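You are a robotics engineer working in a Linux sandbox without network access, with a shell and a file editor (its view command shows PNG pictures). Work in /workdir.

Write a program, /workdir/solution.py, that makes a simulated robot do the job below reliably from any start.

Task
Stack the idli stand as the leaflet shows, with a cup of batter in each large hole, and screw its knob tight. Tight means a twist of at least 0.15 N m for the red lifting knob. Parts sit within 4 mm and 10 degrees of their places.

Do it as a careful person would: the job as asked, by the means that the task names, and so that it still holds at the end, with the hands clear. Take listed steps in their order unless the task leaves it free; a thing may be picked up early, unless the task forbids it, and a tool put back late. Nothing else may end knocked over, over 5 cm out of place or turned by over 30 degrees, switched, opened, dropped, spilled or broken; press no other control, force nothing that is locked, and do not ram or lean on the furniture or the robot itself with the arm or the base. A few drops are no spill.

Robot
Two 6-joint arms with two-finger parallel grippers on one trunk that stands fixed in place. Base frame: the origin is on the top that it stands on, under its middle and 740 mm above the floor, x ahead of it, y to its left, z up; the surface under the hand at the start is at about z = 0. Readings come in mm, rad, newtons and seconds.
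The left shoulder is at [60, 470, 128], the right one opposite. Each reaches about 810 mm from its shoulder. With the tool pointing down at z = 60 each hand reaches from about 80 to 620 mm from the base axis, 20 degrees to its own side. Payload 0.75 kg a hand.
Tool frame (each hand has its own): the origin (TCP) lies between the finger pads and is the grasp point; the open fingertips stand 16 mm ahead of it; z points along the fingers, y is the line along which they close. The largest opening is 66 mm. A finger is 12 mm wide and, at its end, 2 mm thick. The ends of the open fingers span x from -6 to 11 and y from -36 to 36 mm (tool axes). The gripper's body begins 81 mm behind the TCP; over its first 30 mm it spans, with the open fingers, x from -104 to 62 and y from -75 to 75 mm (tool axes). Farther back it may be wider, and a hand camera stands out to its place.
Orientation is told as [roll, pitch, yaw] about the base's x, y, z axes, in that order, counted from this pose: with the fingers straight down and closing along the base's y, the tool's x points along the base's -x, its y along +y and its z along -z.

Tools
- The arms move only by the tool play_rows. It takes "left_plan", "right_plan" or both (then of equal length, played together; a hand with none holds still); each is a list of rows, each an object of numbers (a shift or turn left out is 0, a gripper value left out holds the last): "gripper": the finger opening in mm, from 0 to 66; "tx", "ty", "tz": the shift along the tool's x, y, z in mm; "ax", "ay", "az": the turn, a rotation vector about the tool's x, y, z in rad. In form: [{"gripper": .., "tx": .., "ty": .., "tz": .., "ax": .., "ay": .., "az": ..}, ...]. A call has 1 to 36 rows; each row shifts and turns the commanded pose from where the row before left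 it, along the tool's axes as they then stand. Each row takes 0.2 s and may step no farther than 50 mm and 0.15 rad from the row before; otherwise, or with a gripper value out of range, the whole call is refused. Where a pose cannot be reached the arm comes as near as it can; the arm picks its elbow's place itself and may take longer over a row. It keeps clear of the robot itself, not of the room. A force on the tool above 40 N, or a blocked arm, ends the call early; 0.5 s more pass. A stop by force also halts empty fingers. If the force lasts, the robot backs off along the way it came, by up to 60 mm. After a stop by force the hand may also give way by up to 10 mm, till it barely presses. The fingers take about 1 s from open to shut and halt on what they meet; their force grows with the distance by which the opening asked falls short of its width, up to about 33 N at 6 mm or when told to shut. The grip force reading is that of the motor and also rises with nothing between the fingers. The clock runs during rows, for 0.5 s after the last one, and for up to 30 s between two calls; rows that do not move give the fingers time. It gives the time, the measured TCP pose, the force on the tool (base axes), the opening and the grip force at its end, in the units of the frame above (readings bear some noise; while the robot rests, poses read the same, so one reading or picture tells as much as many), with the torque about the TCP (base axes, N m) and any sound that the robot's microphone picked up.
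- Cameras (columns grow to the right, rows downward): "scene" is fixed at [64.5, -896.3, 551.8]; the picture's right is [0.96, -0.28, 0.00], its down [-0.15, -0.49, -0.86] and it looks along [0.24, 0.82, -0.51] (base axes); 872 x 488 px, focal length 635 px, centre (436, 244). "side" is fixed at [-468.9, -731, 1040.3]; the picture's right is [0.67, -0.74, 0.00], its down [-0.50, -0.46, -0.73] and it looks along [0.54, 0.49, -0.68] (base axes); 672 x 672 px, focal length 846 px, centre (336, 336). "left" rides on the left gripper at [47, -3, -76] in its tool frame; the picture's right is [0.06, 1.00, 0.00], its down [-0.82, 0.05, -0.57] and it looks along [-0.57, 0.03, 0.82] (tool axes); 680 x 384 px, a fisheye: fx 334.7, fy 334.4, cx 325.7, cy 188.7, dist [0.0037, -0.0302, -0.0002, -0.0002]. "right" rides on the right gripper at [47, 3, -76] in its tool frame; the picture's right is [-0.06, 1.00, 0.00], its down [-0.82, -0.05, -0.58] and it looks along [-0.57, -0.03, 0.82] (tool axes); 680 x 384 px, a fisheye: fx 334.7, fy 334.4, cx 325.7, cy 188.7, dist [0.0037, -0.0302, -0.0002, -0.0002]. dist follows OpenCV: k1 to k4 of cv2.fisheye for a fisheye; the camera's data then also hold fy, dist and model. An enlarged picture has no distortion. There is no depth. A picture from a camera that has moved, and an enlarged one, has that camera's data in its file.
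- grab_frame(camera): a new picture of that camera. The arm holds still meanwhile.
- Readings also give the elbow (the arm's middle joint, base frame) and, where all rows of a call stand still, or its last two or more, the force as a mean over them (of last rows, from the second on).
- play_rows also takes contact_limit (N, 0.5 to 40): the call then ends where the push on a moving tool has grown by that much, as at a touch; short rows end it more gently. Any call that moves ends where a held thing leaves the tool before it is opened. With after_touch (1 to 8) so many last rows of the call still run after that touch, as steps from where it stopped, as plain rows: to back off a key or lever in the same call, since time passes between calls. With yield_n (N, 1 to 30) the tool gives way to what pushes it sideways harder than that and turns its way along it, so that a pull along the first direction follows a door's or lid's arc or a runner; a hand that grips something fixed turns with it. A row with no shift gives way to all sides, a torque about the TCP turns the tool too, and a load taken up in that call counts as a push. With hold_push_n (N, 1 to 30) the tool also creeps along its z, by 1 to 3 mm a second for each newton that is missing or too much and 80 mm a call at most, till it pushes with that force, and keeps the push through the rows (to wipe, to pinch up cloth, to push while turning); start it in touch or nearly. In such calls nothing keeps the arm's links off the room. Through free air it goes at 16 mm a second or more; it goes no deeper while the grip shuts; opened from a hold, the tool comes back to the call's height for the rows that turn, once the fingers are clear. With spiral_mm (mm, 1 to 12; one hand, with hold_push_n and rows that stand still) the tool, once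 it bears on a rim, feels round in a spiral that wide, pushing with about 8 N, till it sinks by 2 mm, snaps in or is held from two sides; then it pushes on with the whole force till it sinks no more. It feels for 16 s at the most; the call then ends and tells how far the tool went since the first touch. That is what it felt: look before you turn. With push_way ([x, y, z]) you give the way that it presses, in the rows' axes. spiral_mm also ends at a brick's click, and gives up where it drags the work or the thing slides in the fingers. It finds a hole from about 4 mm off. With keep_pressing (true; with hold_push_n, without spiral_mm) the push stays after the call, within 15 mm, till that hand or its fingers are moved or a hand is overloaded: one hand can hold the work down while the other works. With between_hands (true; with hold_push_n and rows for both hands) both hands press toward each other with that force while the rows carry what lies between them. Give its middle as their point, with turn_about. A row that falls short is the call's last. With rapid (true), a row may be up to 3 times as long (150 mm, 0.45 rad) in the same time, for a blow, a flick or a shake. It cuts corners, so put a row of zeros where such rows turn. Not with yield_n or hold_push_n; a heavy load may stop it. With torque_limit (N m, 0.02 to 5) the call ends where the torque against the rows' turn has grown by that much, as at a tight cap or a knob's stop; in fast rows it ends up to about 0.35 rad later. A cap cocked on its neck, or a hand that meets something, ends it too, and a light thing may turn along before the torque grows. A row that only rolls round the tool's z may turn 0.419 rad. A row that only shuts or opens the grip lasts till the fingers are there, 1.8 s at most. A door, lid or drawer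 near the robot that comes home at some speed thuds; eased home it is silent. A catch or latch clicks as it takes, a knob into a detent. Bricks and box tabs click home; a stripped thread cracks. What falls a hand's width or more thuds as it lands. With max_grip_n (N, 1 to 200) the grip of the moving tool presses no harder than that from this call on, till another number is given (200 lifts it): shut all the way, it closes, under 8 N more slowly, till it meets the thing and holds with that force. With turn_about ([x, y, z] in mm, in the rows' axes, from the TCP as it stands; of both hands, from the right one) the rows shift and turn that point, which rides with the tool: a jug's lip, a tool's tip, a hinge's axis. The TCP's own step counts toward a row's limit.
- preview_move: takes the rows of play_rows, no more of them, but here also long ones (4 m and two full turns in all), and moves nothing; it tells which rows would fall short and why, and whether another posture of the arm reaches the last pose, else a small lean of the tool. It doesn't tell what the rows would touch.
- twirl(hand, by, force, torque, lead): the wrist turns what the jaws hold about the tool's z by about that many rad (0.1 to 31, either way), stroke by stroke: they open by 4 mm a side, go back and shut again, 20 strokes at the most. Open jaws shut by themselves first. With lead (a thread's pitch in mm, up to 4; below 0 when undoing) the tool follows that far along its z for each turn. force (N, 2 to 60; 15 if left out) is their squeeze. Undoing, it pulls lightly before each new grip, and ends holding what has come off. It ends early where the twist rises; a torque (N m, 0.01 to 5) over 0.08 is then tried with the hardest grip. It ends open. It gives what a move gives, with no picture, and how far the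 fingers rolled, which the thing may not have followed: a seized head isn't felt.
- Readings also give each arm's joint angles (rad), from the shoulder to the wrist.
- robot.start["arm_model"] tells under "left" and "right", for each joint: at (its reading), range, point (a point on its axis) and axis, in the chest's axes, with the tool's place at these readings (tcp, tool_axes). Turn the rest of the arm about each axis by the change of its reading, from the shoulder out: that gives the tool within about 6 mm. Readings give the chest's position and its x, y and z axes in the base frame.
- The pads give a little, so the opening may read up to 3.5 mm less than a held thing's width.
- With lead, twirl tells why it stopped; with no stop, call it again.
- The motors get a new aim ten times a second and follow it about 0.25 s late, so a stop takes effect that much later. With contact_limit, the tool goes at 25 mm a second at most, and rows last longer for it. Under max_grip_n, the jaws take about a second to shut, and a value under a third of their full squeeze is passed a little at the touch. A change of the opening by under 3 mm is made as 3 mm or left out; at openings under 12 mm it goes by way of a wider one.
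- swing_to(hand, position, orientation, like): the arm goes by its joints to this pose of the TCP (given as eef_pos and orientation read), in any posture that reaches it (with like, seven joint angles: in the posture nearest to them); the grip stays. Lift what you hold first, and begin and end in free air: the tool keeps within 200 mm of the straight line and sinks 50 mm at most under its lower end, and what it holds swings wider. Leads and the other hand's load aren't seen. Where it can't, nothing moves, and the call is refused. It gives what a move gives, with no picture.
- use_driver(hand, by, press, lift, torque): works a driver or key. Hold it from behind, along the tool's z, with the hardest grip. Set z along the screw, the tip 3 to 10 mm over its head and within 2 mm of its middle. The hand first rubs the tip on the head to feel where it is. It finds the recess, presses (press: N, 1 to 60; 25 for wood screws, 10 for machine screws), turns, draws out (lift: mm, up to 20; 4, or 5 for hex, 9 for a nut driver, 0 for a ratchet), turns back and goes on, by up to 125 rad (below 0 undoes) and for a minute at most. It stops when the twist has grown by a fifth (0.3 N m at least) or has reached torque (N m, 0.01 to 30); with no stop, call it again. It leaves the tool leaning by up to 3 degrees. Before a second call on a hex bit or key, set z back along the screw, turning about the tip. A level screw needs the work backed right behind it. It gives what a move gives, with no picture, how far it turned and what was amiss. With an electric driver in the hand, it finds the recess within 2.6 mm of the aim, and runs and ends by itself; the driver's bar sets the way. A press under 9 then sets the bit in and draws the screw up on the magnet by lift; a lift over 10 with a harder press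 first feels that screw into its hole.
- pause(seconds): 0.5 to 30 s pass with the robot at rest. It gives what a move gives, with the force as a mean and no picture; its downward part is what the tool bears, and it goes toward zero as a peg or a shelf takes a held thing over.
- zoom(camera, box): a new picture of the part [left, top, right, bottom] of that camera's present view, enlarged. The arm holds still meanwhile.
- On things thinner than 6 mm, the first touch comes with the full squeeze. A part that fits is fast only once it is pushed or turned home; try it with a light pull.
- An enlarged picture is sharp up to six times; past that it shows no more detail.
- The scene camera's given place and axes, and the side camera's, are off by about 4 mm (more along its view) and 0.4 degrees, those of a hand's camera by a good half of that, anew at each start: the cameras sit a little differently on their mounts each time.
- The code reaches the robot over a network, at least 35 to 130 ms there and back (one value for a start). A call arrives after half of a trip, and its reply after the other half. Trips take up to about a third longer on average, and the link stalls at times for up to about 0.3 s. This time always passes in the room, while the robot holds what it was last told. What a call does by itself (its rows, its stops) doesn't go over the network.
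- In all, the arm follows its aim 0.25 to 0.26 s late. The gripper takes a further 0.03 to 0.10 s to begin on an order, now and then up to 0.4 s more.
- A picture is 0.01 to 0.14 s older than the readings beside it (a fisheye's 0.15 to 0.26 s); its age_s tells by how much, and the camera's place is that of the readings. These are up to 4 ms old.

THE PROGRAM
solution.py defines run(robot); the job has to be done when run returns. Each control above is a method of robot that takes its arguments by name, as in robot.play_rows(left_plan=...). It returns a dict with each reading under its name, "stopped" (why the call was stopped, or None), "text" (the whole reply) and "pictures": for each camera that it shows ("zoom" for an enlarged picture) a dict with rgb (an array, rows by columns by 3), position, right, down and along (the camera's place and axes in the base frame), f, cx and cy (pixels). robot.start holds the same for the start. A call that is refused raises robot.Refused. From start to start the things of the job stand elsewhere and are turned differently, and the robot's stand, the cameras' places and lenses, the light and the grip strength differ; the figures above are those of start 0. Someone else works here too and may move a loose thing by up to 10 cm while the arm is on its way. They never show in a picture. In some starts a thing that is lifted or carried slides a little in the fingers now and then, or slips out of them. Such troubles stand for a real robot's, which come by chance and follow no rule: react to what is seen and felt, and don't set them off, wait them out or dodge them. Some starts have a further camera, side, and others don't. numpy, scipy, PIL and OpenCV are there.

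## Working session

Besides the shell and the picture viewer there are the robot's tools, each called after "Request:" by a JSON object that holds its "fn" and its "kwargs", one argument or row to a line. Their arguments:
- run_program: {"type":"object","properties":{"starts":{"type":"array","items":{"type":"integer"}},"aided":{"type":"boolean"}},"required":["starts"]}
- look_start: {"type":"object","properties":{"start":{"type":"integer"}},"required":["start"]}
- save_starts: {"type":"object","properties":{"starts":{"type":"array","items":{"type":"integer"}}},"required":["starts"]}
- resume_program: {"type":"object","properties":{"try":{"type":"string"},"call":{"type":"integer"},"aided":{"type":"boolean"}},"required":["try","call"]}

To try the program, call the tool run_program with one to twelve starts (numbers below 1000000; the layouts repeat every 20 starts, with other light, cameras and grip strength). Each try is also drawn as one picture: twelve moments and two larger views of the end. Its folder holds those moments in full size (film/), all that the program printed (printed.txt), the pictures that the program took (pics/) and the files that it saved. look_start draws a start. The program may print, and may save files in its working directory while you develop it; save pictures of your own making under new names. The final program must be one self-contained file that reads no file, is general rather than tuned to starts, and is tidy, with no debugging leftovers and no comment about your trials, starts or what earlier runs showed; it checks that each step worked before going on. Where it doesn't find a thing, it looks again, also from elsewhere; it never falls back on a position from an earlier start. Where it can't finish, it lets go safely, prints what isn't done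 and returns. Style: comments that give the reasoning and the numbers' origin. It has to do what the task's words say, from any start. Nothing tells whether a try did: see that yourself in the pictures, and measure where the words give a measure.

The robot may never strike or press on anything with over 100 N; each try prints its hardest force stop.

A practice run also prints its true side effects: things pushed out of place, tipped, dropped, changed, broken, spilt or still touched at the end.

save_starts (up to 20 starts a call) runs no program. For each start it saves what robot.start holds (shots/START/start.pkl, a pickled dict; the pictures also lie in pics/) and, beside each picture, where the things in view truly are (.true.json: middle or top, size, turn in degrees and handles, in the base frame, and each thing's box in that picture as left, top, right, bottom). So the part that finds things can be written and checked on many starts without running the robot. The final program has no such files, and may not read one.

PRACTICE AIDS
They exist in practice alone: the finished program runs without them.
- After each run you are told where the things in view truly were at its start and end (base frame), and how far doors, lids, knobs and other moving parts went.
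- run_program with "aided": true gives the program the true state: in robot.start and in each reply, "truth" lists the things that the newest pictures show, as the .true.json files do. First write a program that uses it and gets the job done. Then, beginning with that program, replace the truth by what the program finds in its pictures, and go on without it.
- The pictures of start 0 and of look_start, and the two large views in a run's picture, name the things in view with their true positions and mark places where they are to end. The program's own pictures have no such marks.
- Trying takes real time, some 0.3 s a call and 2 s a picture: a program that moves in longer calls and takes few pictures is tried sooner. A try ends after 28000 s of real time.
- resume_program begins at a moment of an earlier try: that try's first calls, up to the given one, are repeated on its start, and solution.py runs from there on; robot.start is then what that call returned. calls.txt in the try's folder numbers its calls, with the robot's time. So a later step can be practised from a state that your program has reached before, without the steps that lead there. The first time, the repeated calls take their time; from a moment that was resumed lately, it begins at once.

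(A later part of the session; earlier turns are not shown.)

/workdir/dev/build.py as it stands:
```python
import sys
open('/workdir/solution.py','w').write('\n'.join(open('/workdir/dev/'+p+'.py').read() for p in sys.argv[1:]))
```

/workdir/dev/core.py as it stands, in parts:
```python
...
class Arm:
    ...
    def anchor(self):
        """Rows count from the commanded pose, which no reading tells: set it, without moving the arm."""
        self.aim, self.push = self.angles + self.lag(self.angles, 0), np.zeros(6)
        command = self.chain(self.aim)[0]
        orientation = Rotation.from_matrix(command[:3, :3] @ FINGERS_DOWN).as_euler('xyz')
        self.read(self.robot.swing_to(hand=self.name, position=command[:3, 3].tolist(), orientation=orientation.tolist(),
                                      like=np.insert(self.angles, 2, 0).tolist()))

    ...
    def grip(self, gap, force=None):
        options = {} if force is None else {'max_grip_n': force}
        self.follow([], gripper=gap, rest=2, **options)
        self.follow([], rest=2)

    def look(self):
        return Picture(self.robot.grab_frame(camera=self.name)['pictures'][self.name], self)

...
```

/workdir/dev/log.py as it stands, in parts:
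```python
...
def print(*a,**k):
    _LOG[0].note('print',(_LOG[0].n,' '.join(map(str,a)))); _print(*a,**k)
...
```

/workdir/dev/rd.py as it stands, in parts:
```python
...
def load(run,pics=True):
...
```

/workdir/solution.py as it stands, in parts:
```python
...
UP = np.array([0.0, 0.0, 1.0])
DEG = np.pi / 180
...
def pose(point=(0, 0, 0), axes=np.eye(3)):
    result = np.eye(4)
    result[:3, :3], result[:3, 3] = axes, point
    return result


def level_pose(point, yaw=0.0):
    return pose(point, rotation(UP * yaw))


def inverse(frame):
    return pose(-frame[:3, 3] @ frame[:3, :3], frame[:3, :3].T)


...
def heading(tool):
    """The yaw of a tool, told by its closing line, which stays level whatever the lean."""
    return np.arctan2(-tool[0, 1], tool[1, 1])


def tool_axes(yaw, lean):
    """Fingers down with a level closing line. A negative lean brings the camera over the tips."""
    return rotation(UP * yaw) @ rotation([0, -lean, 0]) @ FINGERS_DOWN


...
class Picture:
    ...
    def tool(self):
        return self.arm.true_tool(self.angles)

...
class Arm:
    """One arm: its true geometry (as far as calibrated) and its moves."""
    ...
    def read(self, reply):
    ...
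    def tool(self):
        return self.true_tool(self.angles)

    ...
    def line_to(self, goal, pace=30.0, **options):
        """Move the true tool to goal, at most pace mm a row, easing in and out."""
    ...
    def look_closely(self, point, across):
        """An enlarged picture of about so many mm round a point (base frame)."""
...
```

View /workdir/pics/m.png

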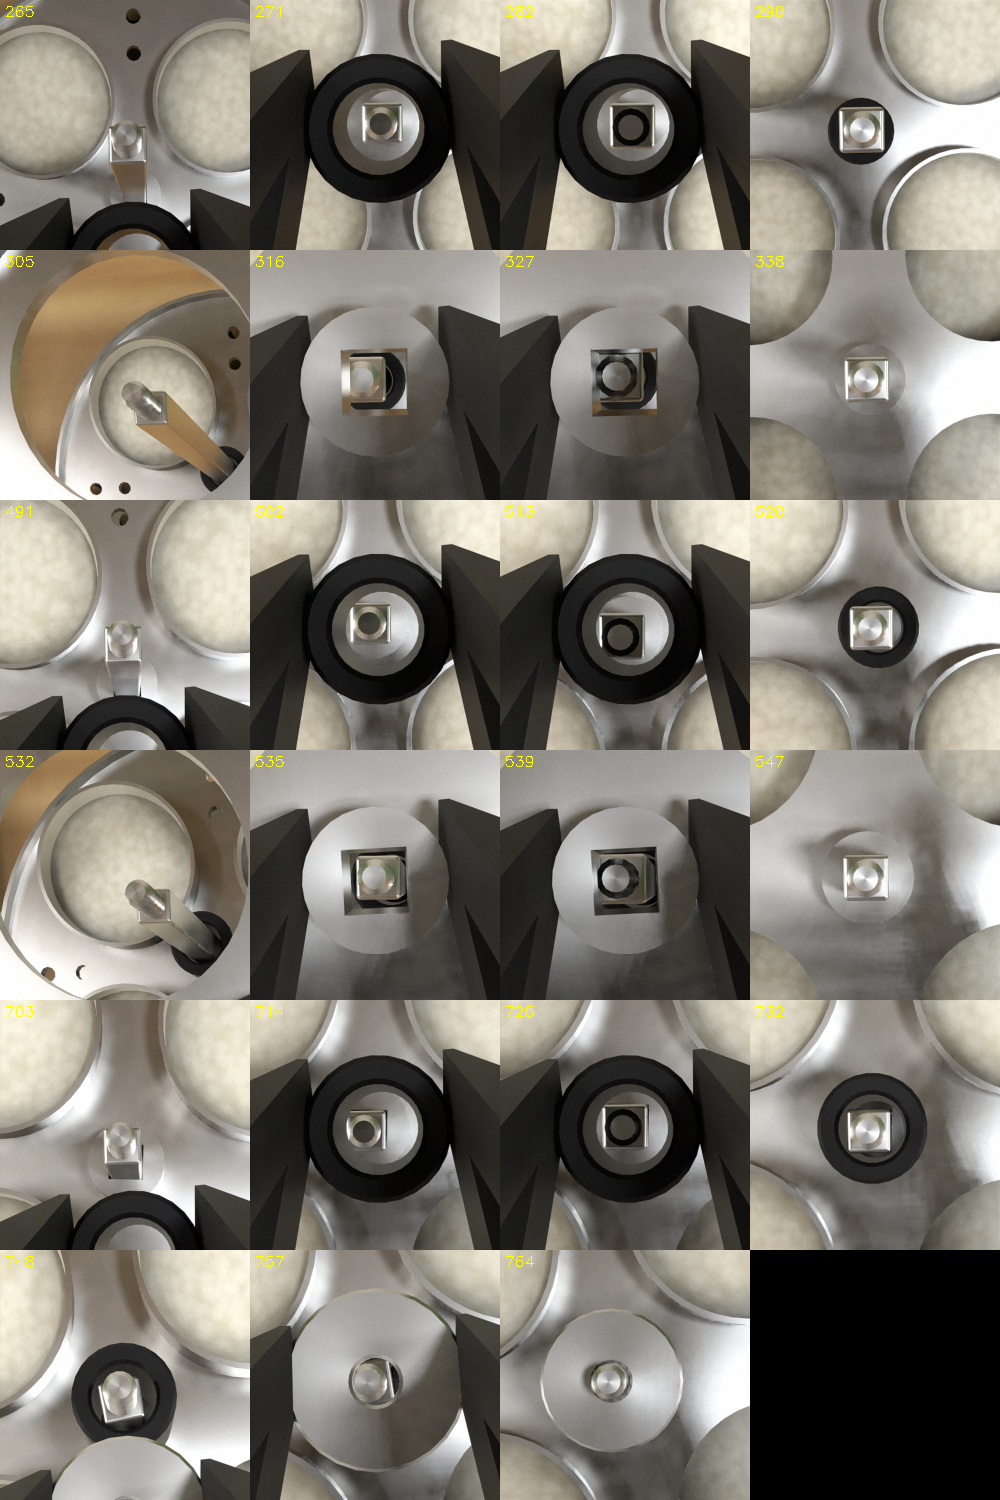

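```bash
cd /workdir && tail -22 runs/009_start0/calls.txt | cut -c1-150; python3 - <<'E'
import sys; sys.path.insert(0,'/workdir/dev'); import rd,numpy as np
np.set_printoptions(suppress=True,linewidth=200,precision=2)
L=rd.load('/workdir/runs/009_start0',False)
for n,t,o in L:
    if n!='note' and o['n']>=783 and 'right_eef_pos' in o: print(o['n'],n,o['clock'],o['right_eef_pos'],o['right_orientation'],o['right_contact_force'],o['right_moment'],o['right_finger_gap'],o['right_joint angles'][-1])
    if n=='note' and t=='fit' and o['n']>=780: print(o['n'],o['who'],o['base'][:3,3],o['tool'][:3,3])
print([k for k in L[0][2]]); print([k for k in [e for e in L if e[0]=='play_rows'][-1][2]])
print([e for e in L if e[0]=='play_rows'][-1][2]['text'][-500:])
E
ls runs/009_start0/pics | tail -5
```

```text
780 1360.6 s grab_frame
781 1366.0 s play_rows
782 1370.7 s play_rows
783 1372.1 s play_rows
784 1372.2 s grab_frame
785 1374.2 s play_rows
786 1375.3 s play_rows
787 1376.3 s play_rows
788 1377.3 s play_rows
789 1378.3 s play_rows
790 1379.4 s play_rows
791 1380.4 s play_rows
792 1381.4 s play_rows
793 1382.4 s play_rows
794 1385.7 s play_rows
795 1417.9 s twirl
796 1422.1 s twirl
797 1424.2 s twirl
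798 1425.0 s swing_to
799 1426.8 s play_rows
800 1427.8 s play_rows
801 1427.9 s grab_frame
780 ['screw_knob', 'fetch', 'measure_held'] [ 469.21 -435.17   36.69] [ 3.87 -0.8   1.09]
783 play_rows 1372.1 [230.5, 4.6, 188.9] [-0.014, 0.038, 1.257] [4.6, 10.6, 2.5] [-0.08, -0.03, 0.05] 28.6 -0.028
784 ['run', 'screw_knob', 'measure_held'] [227.31   7.73 191.86] [ 3.84 -0.97  1.  ]
784 ['run', 'screw_knob', 'sight_stand'] [227.8    7.52 112.04] [ 4.55 -1.79 80.81]
785 play_rows 1374.2 [229.3, 2.6, 182.3] [-0.014, 0.04, 1.259] [4.4, 10.8, 3.3] [-0.06, 0.02, -0.07] 28.6 -0.028
786 play_rows 1375.3 [229.7, 2.5, 182.4] [-0.019, 0.04, 1.259] [0.6, 2.7, 0.2] [-0.01, 0.01, -0.03] 28.6 -0.028
787 play_rows 1376.3 [228.6, 5.9, 182.3] [-0.01, 0.024, 1.26] [1.7, 5.3, 0.1] [0.06, -0.06, -0.02] 28.6 -0.028
788 play_rows 1377.3 [230.3, 1.9, 182.7] [-0.025, 0.04, 1.26] [1.8, 4.8, -0.5] [0.09, 0.0, -0.04] 28.6 -0.031
789 play_rows 1378.3 [229.1, 3.6, 182.7] [-0.016, 0.033, 1.262] [0.1, -0.2, -2.0] [-0.04, -0.01, -0.08] 28.6 -0.03
790 play_rows 1379.4 [230.6, 5.3, 182.9] [-0.021, 0.023, 1.262] [1.5, 4.4, -0.1] [0.0, 0.06, -0.05] 28.6 -0.031
791 play_rows 1380.4 [229.9, 3.1, 183.5] [-0.021, 0.033, 1.262] [3.6, 10.9, 1.8] [0.06, -0.04, -0.05] 28.6 -0.031
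792 play_rows 1381.4 [229.9, 3.5, 183.6] [-0.021, 0.031, 1.262] [2.4, 5.9, 1.7] [-0.07, -0.02, -0.08] 28.6 -0.031
793 play_rows 1382.4 [229.8, 3.6, 183.8] [-0.021, 0.03, 1.262] [1.9, 5.6, 0.0] [-0.06, -0.03, -0.05] 28.6 -0.031
794 play_rows 1385.7 [229.9, 5.0, 179.4] [-0.014, 0.033, 1.264] [-0.3, -1.2, 11.7] [-0.17, -0.15, 0.04] 28.6 -0.035
795 twirl 1417.9 [230.0, 0.9, 209.9] [0.007, -0.075, -1.825] [1.4, 3.9, 0.8] [0.05, -0.04, 0.11] 65.6 3.051
796 twirl 1422.1 [230.0, 0.1, 207.6] [0.005, -0.07, -1.825] [4.1, 10.1, 3.3] [-0.09, 0.02, 0.05] 0.3 3.051
797 twirl 1424.2 [230.0, -0.1, 207.9] [0.005, -0.07, -1.825] [2.7, 8.7, 2.9] [-0.07, 0.03, 0.05] 0.3 3.051
798 swing_to 1425.0 [230.1, 0.0, 207.1] [0.005, -0.07, -1.825] [1.1, 4.0, 2.0] [0.02, 0.0, 0.03] 0.3 3.051
799 play_rows 1426.8 [229.9, -0.1, 206.8] [0.005, -0.072, -1.825] [-0.3, 0.7, 0.5] [-0.05, -0.01, -0.01] 66.0 3.051
800 play_rows 1427.8 [229.9, -0.0, 206.8] [0.005, -0.072, -1.825] [0.0, 0.2, 0.2] [-0.09, 0.0, -0.01] 66.0 3.051
['stopped', 'text', 'clock', 'left_eef_pos', 'left_orientation', 'left_contact_force', 'left_moment', 'left_finger_gap', 'left_grasp_force', 'left_joint angles', 'left_elbow', 'right_eef_pos', 'right_orientation', 'right_contact_force', 'right_moment', 'right_finger_gap', 'right_grasp_force', 'right_joint angles', 'right_elbow', 'chest position', 'chest axes', 'arm_model', 'n', 'pictures']
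['stopped', 'text', 'clock', 'left_eef_pos', 'left_orientation', 'left_contact_force', 'left_mean force', 'left_moment', 'left_finger_gap', 'left_grasp_force', 'left_joint angles', 'left_elbow', 'right_eef_pos', 'right_orientation', 'right_contact_force', 'right_mean force', 'right_moment', 'right_finger_gap', 'right_grasp_force', 'right_joint angles', 'right_elbow', "right joints allow a turn about the tool's z of", 'chest position', 'chest axes', 'n', 'pictures']

right_eef_pos: [229.9, -0.0, 206.8]
right_orientation: [0.005, -0.072, -1.825]
right_contact_force: [0.0, 0.2, 0.2]
right_mean force: [0.08, 0.76, 0.85]
right_moment: [-0.09, 0.0, -0.01]
right_finger_gap: 66.0
right_grasp_force: 0.0
right_joint angles: [1.229, 0.613, 0.0, 0.733, -0.012, 1.868, 3.051]
right_elbow: [134.1, -262.2, 339.1]
right joints allow a turn about the tool's z of: [0.0, -6.109]
chest position: [-0.1, 0.1, 128.1]
chest axes: [[1.0, 0.0, 0.0], [0.0, 1.0, 0.0], [0.0, 0.0, 1.0]]
841_right.png
846_right.json
846_right.png
863_right.json
863_right.png
```

```bash
cd /workdir && cat > dev/mkstate.py <<'E'
# dev only: state for experiments resumed from run 009
import sys,pickle,base64; sys.path.insert(0,'/workdir/dev'); import rd,numpy as np
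L=rd.load('/workdir/runs/009_start0',False); N=int(sys.argv[1])
st=dict(L[0][2]); st['pictures']={c:{k:v for k,v in p.items() if k!='rgb'} for c,p in st['pictures'].items()}
err={}
for n,t,o in L:
    if n=='note' and t=='look' and o['n']<=N+1: err[o['arm']]=o['errors'].tolist()
    if n=='note' and t=='fit' and o['n']==784 and o['who'][-1]=='measure_held': held=o['tool'].tolist()
import json
open('/workdir/dev/state.py','w').write('\nimport json\nSTATE=json.loads(%r)\n'%json.dumps(dict(start=st,err=err,held=held),default=lambda a:np.asarray(a).tolist()))
E
python3 dev/mkstate.py 783 && wc -c dev/state.py && cat > dev/expK.py <<'E'

def setup(robot):
    now=robot.start; st=STATE['start']
    for p in st['pictures'].values(): p['rgb']=np.zeros((384,680,3),np.uint8)
    robot.start=st
    arms=[Arm(robot,n) for n in ('left','right')]
    for a in arms: a.errors=np.array(STATE['err'][a.name]); a.read(now)
    return arms
def run(robot):
    left,arm=setup(robot)
    held=np.array(STATE['held']); held[:3,:3]=arm.tool[:3,:3].T
    post=np.array([227.8,7.5,24.]); yaw=heading(arm.tool)
    left.line_to(pose([230,330,240],tool_axes(-np.pi/2,40*DEG)))
    left.line_to(pose([230,135,150],tool_axes(-np.pi/2,88*DEG)))
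    def see(tag):
        left.look_closely(post+UP*142,70); r=arm.reply
        print(tag,robot.n,r['clock'],(arm.tool@held)[:3,3].round(1),r['right_contact_force'],r['right_moment'],arm.gap,round(arm.angles[5],2),r['stopped'])
    def goal(z,turn=0): return level_pose(post+UP*(z+KNOB.height),-turn)@inverse(held)
    see('hover')
    arm.line_to(goal(TIP+2,-2.4)); arm.line_to(goal(TIP+2,-2.4)); see('wound')
    for z in (-1,-4,-7):
        arm.line_to(goal(TIP+z,-2.4),1.5); see('down%d'%z)
    for k in range(5):
        for part in range(4):
            rows=[{'az':0.3,'tz':0.05}]*4+[{'tx':0.}]*2
            arm.read(robot.play_rows(right_plan=rows,torque_limit=0.2)); arm.aim=None
            see('turn%d.%d'%(k,part))
            if arm.reply['stopped']: return
        arm.read(robot.play_rows(right_plan=[{'gripper':45}]+[{'az':-0.4}]*12+[{'tx':0.}]*2)); see('back')
        arm.read(robot.play_rows(right_plan=[{'gripper':0},{'tx':0.}])); see('shut')
E
python3 dev/build.py core parts state expK log && python3 -c "import ast;ast.parse(open('/workdir/solution.py').read())"
```

```text
5526 dev/state.py
```

Request:
{"fn": "resume_program", "kwargs": {
  "try": "009_start0",
  "call": 783
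}}

```text
start 0: the program ran to its end; ended at 1473 s after 74 calls; force stops 0; side effects: idli spacer2 is still touched; idli washer is still touched; picture: runs/011_start0/film.png
truly, at the start (base frame, mm): idli stand base middle [398.0, 4.0, 82.0], turned -93.0 degrees; idli cup middle [244.0, 471.0, 19.0], turned -91.0 degrees; idli cup middle [243.0, 379.0, 19.0], turned -91.0 degrees; idli cup middle [241.0, 287.0, 19.0], turned -91.0 degrees; idli cup middle [240.0, 195.0, 19.0], turned -91.0 degrees; black spacer middle [248.0, -154.0, 18.0], turned -89.0 degrees; holed idli plate middle [422.0, -210.0, 13.0], turned -89.0 degrees; idli cup middle [349.0, 469.0, 19.0], turned -91.0 degrees; idli cup middle [348.0, 378.0, 19.0], turned -91.0 degrees; idli cup middle [346.0, 286.0, 19.0], turned -91.0 degrees; idli cup middle [345.0, 194.0, 19.0], turned -91.0 degrees; black spacer middle [249.0, -209.0, 18.0], turned -89.0 degrees; holed idli plate middle [290.0, -400.0, 13.0], turned -89.0 degrees; idli cup middle [454.0, 468.0, 19.0], turned -91.0 degrees; idli cup middle [453.0, 376.0, 19.0], turned -91.0 degrees; idli cup middle [451.0, 284.0, 19.0], turned -91.0 degrees
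truly, at the end (base frame, mm): idli stand base middle [225.0, 7.0, 82.0], turned -94.0 degrees; idli cup middle [253.0, 381.0, 19.0], turned -90.0 degrees; idli cup middle [263.0, 40.0, 65.0], turned 93.0 degrees; idli cup middle [263.0, 40.0, 22.0], turned 104.0 degrees; idli cup middle [258.0, -32.0, 22.0], turned -91.0 degrees; black spacer middle [225.0, 7.0, 52.0], turned 35.0 degrees; holed idli plate middle [225.0, 6.0, 74.0], turned -93.0 degrees; idli cup middle [266.0, 36.0, 109.0], turned 166.0 degrees; idli cup middle [190.0, 44.0, 65.0], turned -11.0 degrees; idli cup middle [258.0, -32.0, 66.0], turned -96.0 degrees; idli cup middle [187.0, -27.0, 22.0], turned 119.0 degrees; black spacer middle [225.0, 6.0, 96.0], turned 37.0 degrees; holed idli plate middle [226.0, 7.0, 118.0], turned -9.0 degrees; idli cup middle [195.0, 47.0, 109.0], turned -20.0 degrees; idli cup middle [255.0, -35.0, 110.0], turned 48.0 degrees; idli cup middle [186.0, -29.0, 66.0], turned 65.0 degrees
.2 20 1406.4 [222.8   8.7 184.7] [3.2, 6.9, 19.8] [0.04, -0.05, 0.05] 28.6 1.16 None
turn0.3 22 1408.3 [224.5  11.5 184.6] [3.7, 6.8, 18.6] [0.01, -0.05, 0.06] 28.6 2.36 None
back 24 1412.3 [226.6   7.  162.7] [-2.4, -6.3, -2.5] [0.06, -0.07, -0.06] 45.6 -2.43 None
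shut 26 1414.3 [224.2   8.7 162.3] [0.0, 1.8, 3.6] [-0.11, 0.0, -0.02] 23.5 -2.43 None
turn1.0 28 1417.0 [221.8   9.5 164.1] [1.0, 7.8, 2.3] [-0.04, 0.04, 0.12] 23.5 -1.24 None
turn1.1 30 1418.9 [223.5   6.1 165.1] [4.4, 9.8, 5.6] [-0.08, 0.05, 0.09] 23.5 -0.04 None
turn1.2 32 1420.9 [227.9   5.  163.2] [3.0, -0.2, 0.9] [0.19, 0.0, 0.06] 23.1 1.16 None
turn1.3 34 1422.9 [228.8   5.6 162.2] [2.3, -1.1, 1.6] [-0.11, -0.03, 0.09] 23.1 2.36 None
back 36 1426.8 [226.4   7.2 159.5] [0.0, 1.7, 1.4] [-0.07, -0.02, -0.07] 45.2 -2.42 None
shut 38 1428.8 [224.7   8.2 159.5] [0.9, 3.7, 2.0] [-0.05, 0.04, -0.07] 21.8 -2.43 None
turn2.0 40 1431.5 [223.2   8.2 160.8] [0.7, 5.4, 2.3] [0.01, 0.01, 0.12] 21.4 -1.24 None
turn2.1 42 1433.5 [223.5   5.  160.6] [4.4, 10.8, 6.4] [-0.08, 0.06, 0.08] 21.1 -0.04 None
turn2.2 44 1435.5 [226.4   3.5 159.9] [4.5, 5.1, 2.2] [-0.09, 0.01, 0.07] 21.1 1.16 None
turn2.3 46 1437.5 [227.6   5.8 158.7] [1.3, -1.4, 1.1] [0.0, -0.02, 0.06] 21.1 2.36 None
back 48 1441.7 [226.6   7.6 157.8] [-0.3, 0.4, 0.6] [-0.1, -0.02, -0.06] 45.2 -2.42 None
shut 50 1443.6 [226.3   7.6 158.2] [-2.0, -2.7, -0.1] [0.05, -0.01, -0.06] 21.4 -2.43 None
turn3.0 52 1446.3 [225.6   8.3 158.4] [1.9, 4.6, 1.1] [0.19, -0.02, 0.09] 21.4 -1.24 None
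turn3.1 54 1448.3 [223.9   3.8 159.6] [0.7, 1.2, 0.9] [0.11, -0.02, 0.1] 21.1 -0.04 None
turn3.2 56 1450.2 [226.9   4.3 159.3] [1.4, -1.6, 0.2] [0.07, -0.05, 0.02] 20.7 1.17 None
turn3.3 58 1452.2 [228.1   5.7 157.4] [4.2, 3.8, 6.7] [-0.04, 0.02, 0.05] 20.7 2.36 None
back 60 1456.4 [226.2   6.8 157.2] [-1.4, -4.4, -2.1] [0.05, -0.04, -0.08] 44.9 -2.42 None
shut 62 1458.3 [226.4   7.7 157. ] [1.7, 1.5, 1.8] [-0.03, -0.02, -0.07] 20.7 -2.42 None
turn4.0 64 1460.7 [224.5   7.3 157.9] [-0.5, 0.0, -0.1] [0.14, -0.03, 0.13] 20.7 -1.24 None
turn4.1 66 1462.7 [224.2   4.5 158.4] [2.1, 3.3, 2.3] [0.14, -0.08, 0.09] 20.7 -0.04 None
turn4.2 68 1464.6 [227.7   4.1 156.3] [4.6, 5.8, 2.6] [0.13, 0.01, 0.1] 20.7 1.16 None
turn4.3 70 1466.6 [227.8   4.9 155.6] [2.4, 0.9, 3.9] [-0.09, 0.03, 0.09] 20.4 2.36 None
back 72 1470.8 [226.1   7.7 153.4] [1.9, 3.1, 0.4] [0.01, -0.08, -0.07] 44.5 -2.42 None
shut 74 1472.9 [224.6   6.6 153.4] [1.7, 1.9, 1.6] [-0.06, -0.01, -0.07] 20.1 -2.42 None
```

```bash
cd /workdir && head -12 runs/011_start0/printed.txt && cat > dev/z1.py <<'E'
import sys; sys.path.insert(0,'/workdir/dev'); import rd,cv2,numpy as np
L=rd.load('/workdir/runs/'+sys.argv[1]); size=int(sys.argv[2]); cols=int(sys.argv[3]); a=int(sys.argv[4]) if len(sys.argv)>4 else 0; b=int(sys.argv[5]) if len(sys.argv)>5 else 1e9
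ims=[]
for n,t,o in L:
    if n=='zoom' and a<=o['n']<=b:
        p=o['pictures']['zoom']; im=cv2.resize(p['rgb'][:,:,::-1],(size,size),interpolation=cv2.INTER_AREA); cv2.putText(im,str(o['n']),(4,16),0,.5,(0,255,255),1); ims.append(im)
ims+= [ims[0]*0]*(-len(ims)%cols)
cv2.imwrite('/workdir/pics/m.png',np.vstack([np.hstack(ims[i:i+cols]) for i in range(0,len(ims),cols)]))
E
python3 dev/z1.py 011_start0 240 5 0 30
```

```text
hover 4 1372.1 [228.3   8.6 191.7] [4.3, 10.7, 2.9] [-0.07, 0.0, 0.06] 28.6 -0.03 None
wound 8 1390.8 [228.   7. 185.] [4.4, 10.1, 3.7] [-0.05, -0.05, -0.07] 28.6 -2.43 None
down-1 10 1393.0 [227.7   6.6 185.1] [-1.3, -6.4, 4.1] [0.15, -0.04, 0.11] 28.6 -2.43 None
down-4 12 1395.9 [227.7   6.8 185. ] [2.0, 3.5, 11.2] [-0.05, 0.01, 0.06] 28.6 -2.43 None
down-7 14 1399.3 [227.8   6.9 185. ] [0.7, 0.3, 19.0] [-0.07, 0.06, -0.03] 28.6 -2.43 None
turn0.0 16 1402.4 [225.7   8.2 184.8] [-0.4, -1.2, 15.2] [0.16, -0.15, 0.09] 28.6 -1.24 None
turn0.1 18 1404.4 [224.1   7.3 184.5] [3.2, 7.5, 17.8] [0.13, -0.06, 0.09] 28.6 -0.04 None
turn0.2 20 1406.4 [222.8   8.7 184.7] [3.2, 6.9, 19.8] [0.04, -0.05, 0.05] 28.6 1.16 None
turn0.3 22 1408.3 [224.5  11.5 184.6] [3.7, 6.8, 18.6] [0.01, -0.05, 0.06] 28.6 2.36 None
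back 24 1412.3 [226.6   7.  162.7] [-2.4, -6.3, -2.5] [0.06, -0.07, -0.06] 45.6 -2.43 None
shut 26 1414.3 [224.2   8.7 162.3] [0.0, 1.8, 3.6] [-0.11, 0.0, -0.02] 23.5 -2.43 None
turn1.0 28 1417.0 [221.8   9.5 164.1] [1.0, 7.8, 2.3] [-0.04, 0.04, 0.12] 23.5 -1.24 None
```

View /workdir/pics/m.png

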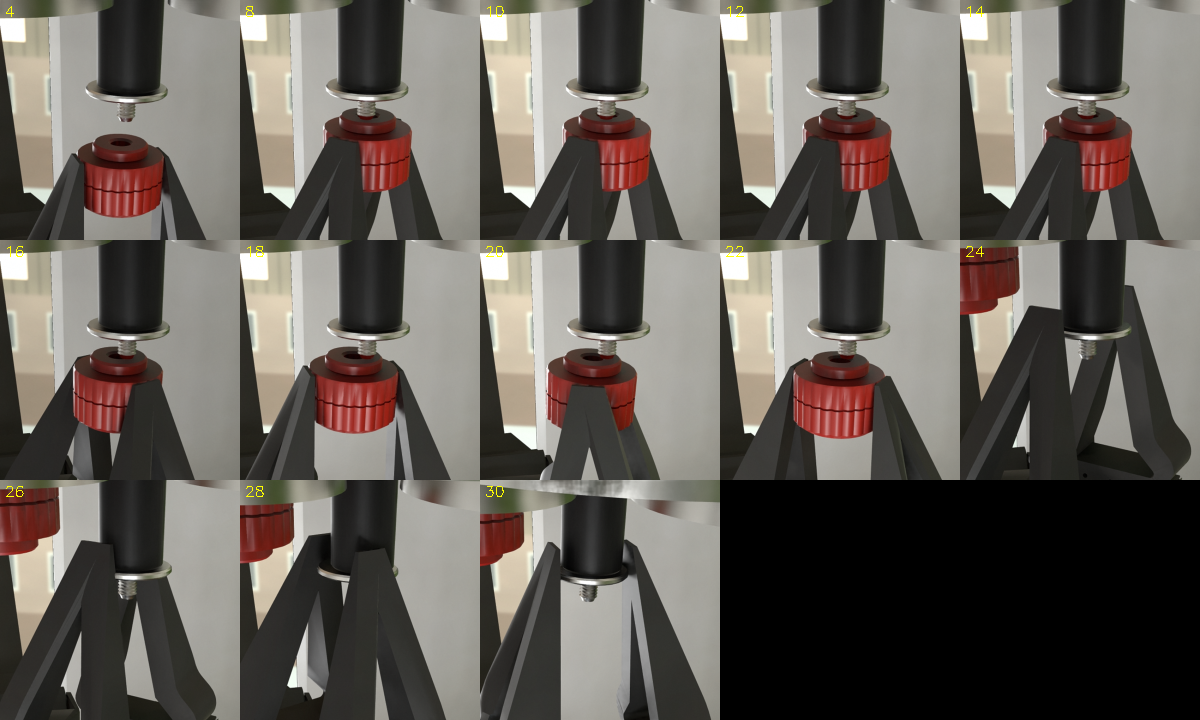

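```bash
cd /workdir && python3 dev/z1.py 011_start0 500 3 0 18
```

```text
(no output)
```

View /workdir/pics/m.png

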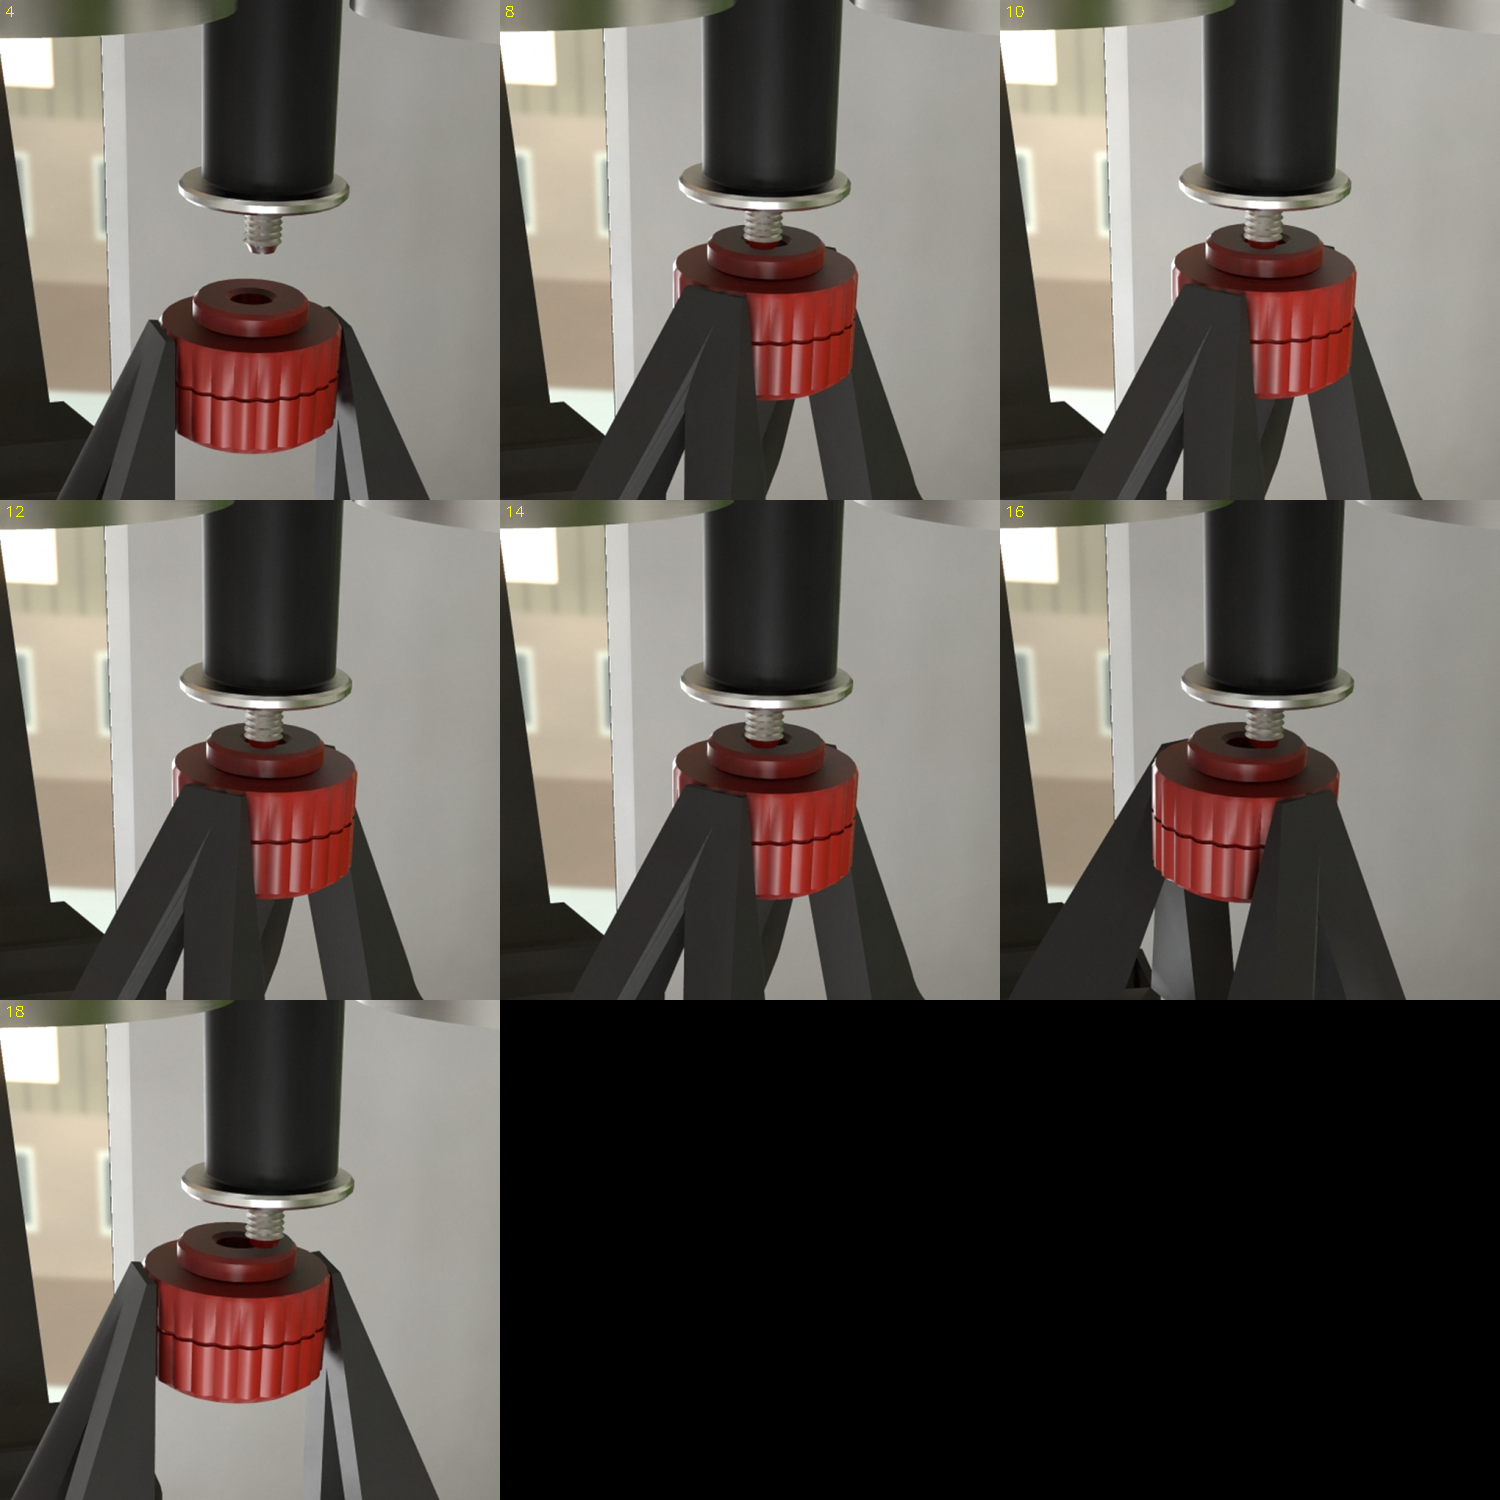

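```bash
cd /workdir && python3 - <<'E'
s=open('dev/expK.py').read()
s=s[:s.index("    see('hover')")]+'''    arm.line_to(goal(TIP+4,-2.4)); arm.line_to(goal(TIP+2,-2.4),2); see('wound')
    r=robot.play_rows(right_plan=[{'tx':0.}]*5,hold_push_n=6,spiral_mm=4); arm.read(r); arm.aim=None; see('spiral'); print(r['text'].split('chest axes')[1][50:])
    about=held[:3,3].tolist()
    for k in range(4):
        for part in range(2):
            rows=[{'az':0.14,'tz':0.02}]*17+[{'tx':0.}]*2
            arm.read(robot.play_rows(right_plan=rows,torque_limit=0.2,turn_about=about)); arm.aim=None
            see('turn%d.%d'%(k,part))
            if arm.reply['stopped']: return
        arm.anchor(); arm.grip(45); see('open')
        held=pose([0,0,held[2,3]],held[:3,:3]); about=[0,0,0]
        z=(arm.tool@held)[2,3]
        arm.line_to(pose([*post[:2],arm.tool[2,3]],tool_axes(yaw+2.4,0))); see('back')
        arm.grip(0,25); see('shut')
'''
open('dev/expK.py','w').write(s)
E
python3 dev/build.py core parts state expK log
```

```text
(no output)
```

Request:
{"fn": "resume_program", "kwargs": {
  "try": "009_start0",
  "call": 783
}}

```text
start 0: the program ran to its end; ended at 1521 s after 65 calls; force stops 0; side effects: idli knob is still touched; picture: runs/012_start0/film.png
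truly, at the start (base frame, mm): idli stand base middle [398.0, 4.0, 82.0], turned -93.0 degrees; idli cup middle [244.0, 471.0, 19.0], turned -91.0 degrees; idli cup middle [243.0, 379.0, 19.0], turned -91.0 degrees; idli cup middle [241.0, 287.0, 19.0], turned -91.0 degrees; idli cup middle [240.0, 195.0, 19.0], turned -91.0 degrees; black spacer middle [248.0, -154.0, 18.0], turned -89.0 degrees; holed idli plate middle [422.0, -210.0, 13.0], turned -89.0 degrees; idli cup middle [349.0, 469.0, 19.0], turned -91.0 degrees; idli cup middle [348.0, 378.0, 19.0], turned -91.0 degrees; idli cup middle [346.0, 286.0, 19.0], turned -91.0 degrees; idli cup middle [345.0, 194.0, 19.0], turned -91.0 degrees; black spacer middle [249.0, -209.0, 18.0], turned -89.0 degrees; holed idli plate middle [290.0, -400.0, 13.0], turned -89.0 degrees; idli cup middle [454.0, 468.0, 19.0], turned -91.0 degrees; idli cup middle [453.0, 376.0, 19.0], turned -91.0 degrees; idli cup middle [451.0, 284.0, 19.0], turned -91.0 degrees
truly, at the end (base frame, mm): idli stand base middle [222.0, 7.0, 82.0], turned -92.0 degrees; idli cup middle [253.0, 381.0, 19.0], turned -90.0 degrees; idli cup middle [257.0, 43.0, 65.0], turned 98.0 degrees; idli cup middle [258.0, 42.0, 22.0], turned 106.0 degrees; idli cup middle [256.0, -30.0, 22.0], turned -88.0 degrees; holed idli plate middle [222.0, 7.0, 74.0], turned -88.0 degrees; idli cup middle [259.0, 41.0, 108.0], turned 172.0 degrees; idli cup middle [185.0, 41.0, 66.0], turned -6.0 degrees; idli cup middle [259.0, -29.0, 65.0], turned -92.0 degrees; idli cup middle [185.0, -29.0, 22.0], turned 122.0 degrees; black spacer middle [222.0, 6.0, 96.0], turned 43.0 degrees; holed idli plate middle [222.0, 7.0, 118.0], turned -3.0 degrees; idli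 cup middle [188.0, 44.0, 110.0], turned -13.0 degrees; idli cup middle [257.0, -31.0, 110.0], turned 55.0 degrees; idli cup middle [186.0, -31.0, 66.0], turned 68.0 degrees; idli cup middle [187.0, 43.0, 22.0], turned -36.0 degrees
wound 7 1391.3 [227.7   8.  191. ] [-1.0, -4.2, -3.4] [0.04, -0.06, -0.07] 28.6 -2.43 None
spiral 9 1409.5 [223.5   9.2 180.6] [3.1, 3.7, 14.6] [-0.1, 0.06, -0.02] 28.6 -2.42 None
0.0, 1.0]]
turn0.0 11 1415.7 [224.6   8.3 179.5] [2.5, -3.1, 7.9] [-0.03, -0.24, 0.1] 28.2 -0.06 None
turn0.1 13 1420.2 [222.9   8.4 177.9] [3.6, 1.8, 14.3] [-0.1, -0.01, 0.13] 28.2 2.31 None
open 17 1423.4 [222.7   7.4 177.9] [-0.4, -1.5, -0.9] [0.06, -0.04, 0.01] 45.2 2.31 None
back 20 1435.5 [227.2   8.4 177.3] [-0.1, 0.4, 0.7] [0.0, 0.04, -0.09] 45.2 -2.43 None
shut 23 1438.3 [225.1   9.7 177.4] [-2.3, -5.5, 0.5] [0.19, -0.06, -0.04] 28.2 -2.43 None
turn1.0 25 1443.2 [223.7   8.2 177. ] [-3.8, -11.4, -0.2] [0.11, -0.01, 0.08] 28.2 -0.07 None
turn1.1 27 1447.8 [223.5  10.6 176.6] [-3.1, -7.6, -0.3] [0.12, -0.02, 0.1] 28.2 2.32 None
open 31 1451.0 [223.4   9.5 176.2] [-1.0, -1.9, -0.3] [0.02, -0.04, -0.02] 45.2 2.32 None
back 34 1463.0 [226.9   6.  175. ] [-0.7, 0.2, -1.5] [0.06, -0.09, -0.06] 45.2 -2.43 None
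shut 37 1466.0 [224.7   8.8 175. ] [-0.3, 2.2, 0.0] [0.21, 0.06, -0.09] 28.2 -2.43 None
turn2.0 39 1470.5 [224.2   7.  174.6] [1.6, 5.6, -0.5] [0.02, 0.18, 0.07] 28.2 -0.06 None
turn2.1 41 1475.1 [224.2   7.5 174.4] [3.4, 10.3, 1.4] [-0.01, -0.01, 0.08] 28.2 2.32 None
open 45 1478.3 [223.9   6.5 174.3] [-0.6, -1.8, -1.1] [0.05, -0.06, 0.0] 45.2 2.32 None
back 48 1490.3 [226.7   7.1 175.3] [-1.9, -3.0, -0.5] [-0.05, 0.01, -0.06] 45.2 -2.43 None
shut 51 1493.0 [225.9   8.1 175.4] [0.0, 3.1, 4.2] [-0.03, 0.14, -0.02] 28.2 -2.43 None
turn3.0 53 1498.0 [224.2   6.3 175.1] [-3.6, -9.2, 0.7] [0.05, 0.02, 0.08] 28.2 -0.06 None
turn3.1 55 1502.5 [223.8   9.2 174.7] [1.4, 6.2, 2.5] [-0.1, 0.15, 0.08] 28.2 2.32 None
open 59 1505.9 [224.    9.6 174.5] [0.5, 3.7, 1.4] [-0.05, 0.01, -0.01] 45.2 2.32 None
back 62 1517.9 [226.4   6.1 174.1] [2.4, 5.3, 0.4] [-0.04, 0.02, -0.1] 45.2 -2.43 None
shut 65 1520.7 [224.8   7.6 173.9] [2.0, 10.3, 2.2] [-0.28, -0.13, -0.07] 28.2 -2.43 None
```

```bash
cd /workdir && python3 dev/z1.py 012_start0 300 5
```

```text
(no output)
```

View /workdir/pics/m.png

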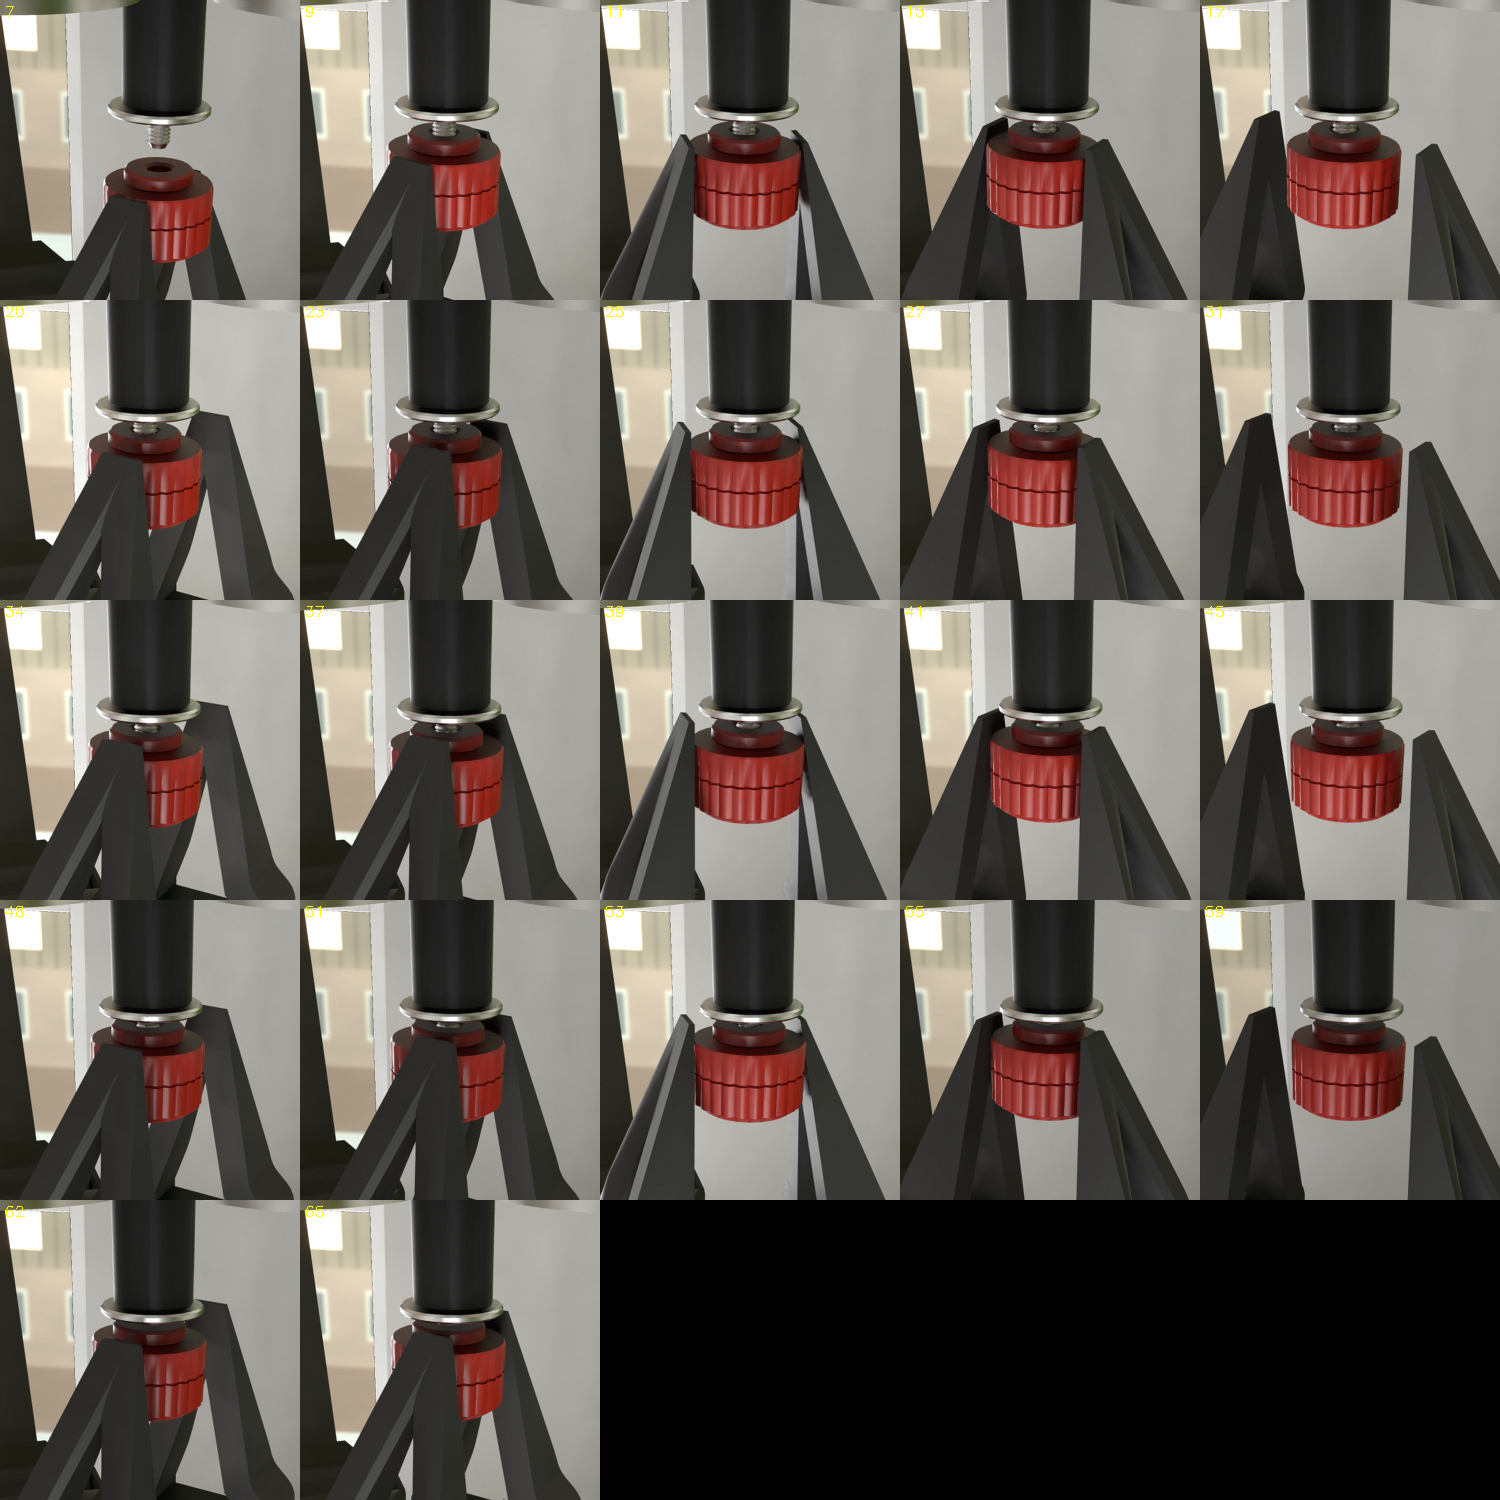

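```bash
cd /workdir && python3 - <<'E'
s=open('dev/expK.py').read()
s=s[:s.index("    about=held")].replace("see('wound')","pass").replace("; print(r['text'].split('chest axes')[1][50:])","; print(r['text'][-300:])")+'''    about=held[:3,3].tolist()
    for k in range(9):
        for part in range(2):
            rows=[{'az':0.14,'tz':0.02}]*17+[{'tx':0.}]*2
            arm.read(robot.play_rows(right_plan=rows,torque_limit=0.12,turn_about=about)); arm.aim=None
            if arm.reply['stopped']: break
        see('turn%d.%d'%(k,part))
        if arm.reply['stopped']: break
        arm.anchor(); arm.grip(45)
        held=pose([0,0,held[2,3]],held[:3,:3]); about=[0,0,0]
        arm.read(robot.play_rows(right_plan=[{'az':-4.76/12,'tx':0.}]*12+[{'tx':0.}]*2)); arm.aim=None
        if k==0: arm.line_to(pose([223.5,8.5,arm.tool[2,3]+2],tool_axes(yaw+2.4,0)))
        arm.grip(0,25)
    left.look()
    out=[]
    for k in range(14):
        arm.read(robot.play_rows(right_plan=[{'az':0.01}]*(1 if k<8 else 4)+[{'tx':0.}]*3)); out.append((round(arm.angles[5],3),arm.reply['right_moment'][2]))
        if 'sound' in arm.reply['text']: print(arm.reply['text'][-200:])
        if k in (7,13): left.look(); see('tight')
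    print(out)
    arm.aim=None; arm.grip(66); see('open')
'''
open('dev/expK.py','w').write(s)
E
python3 dev/build.py core parts state expK log
```

```text
(no output)
```

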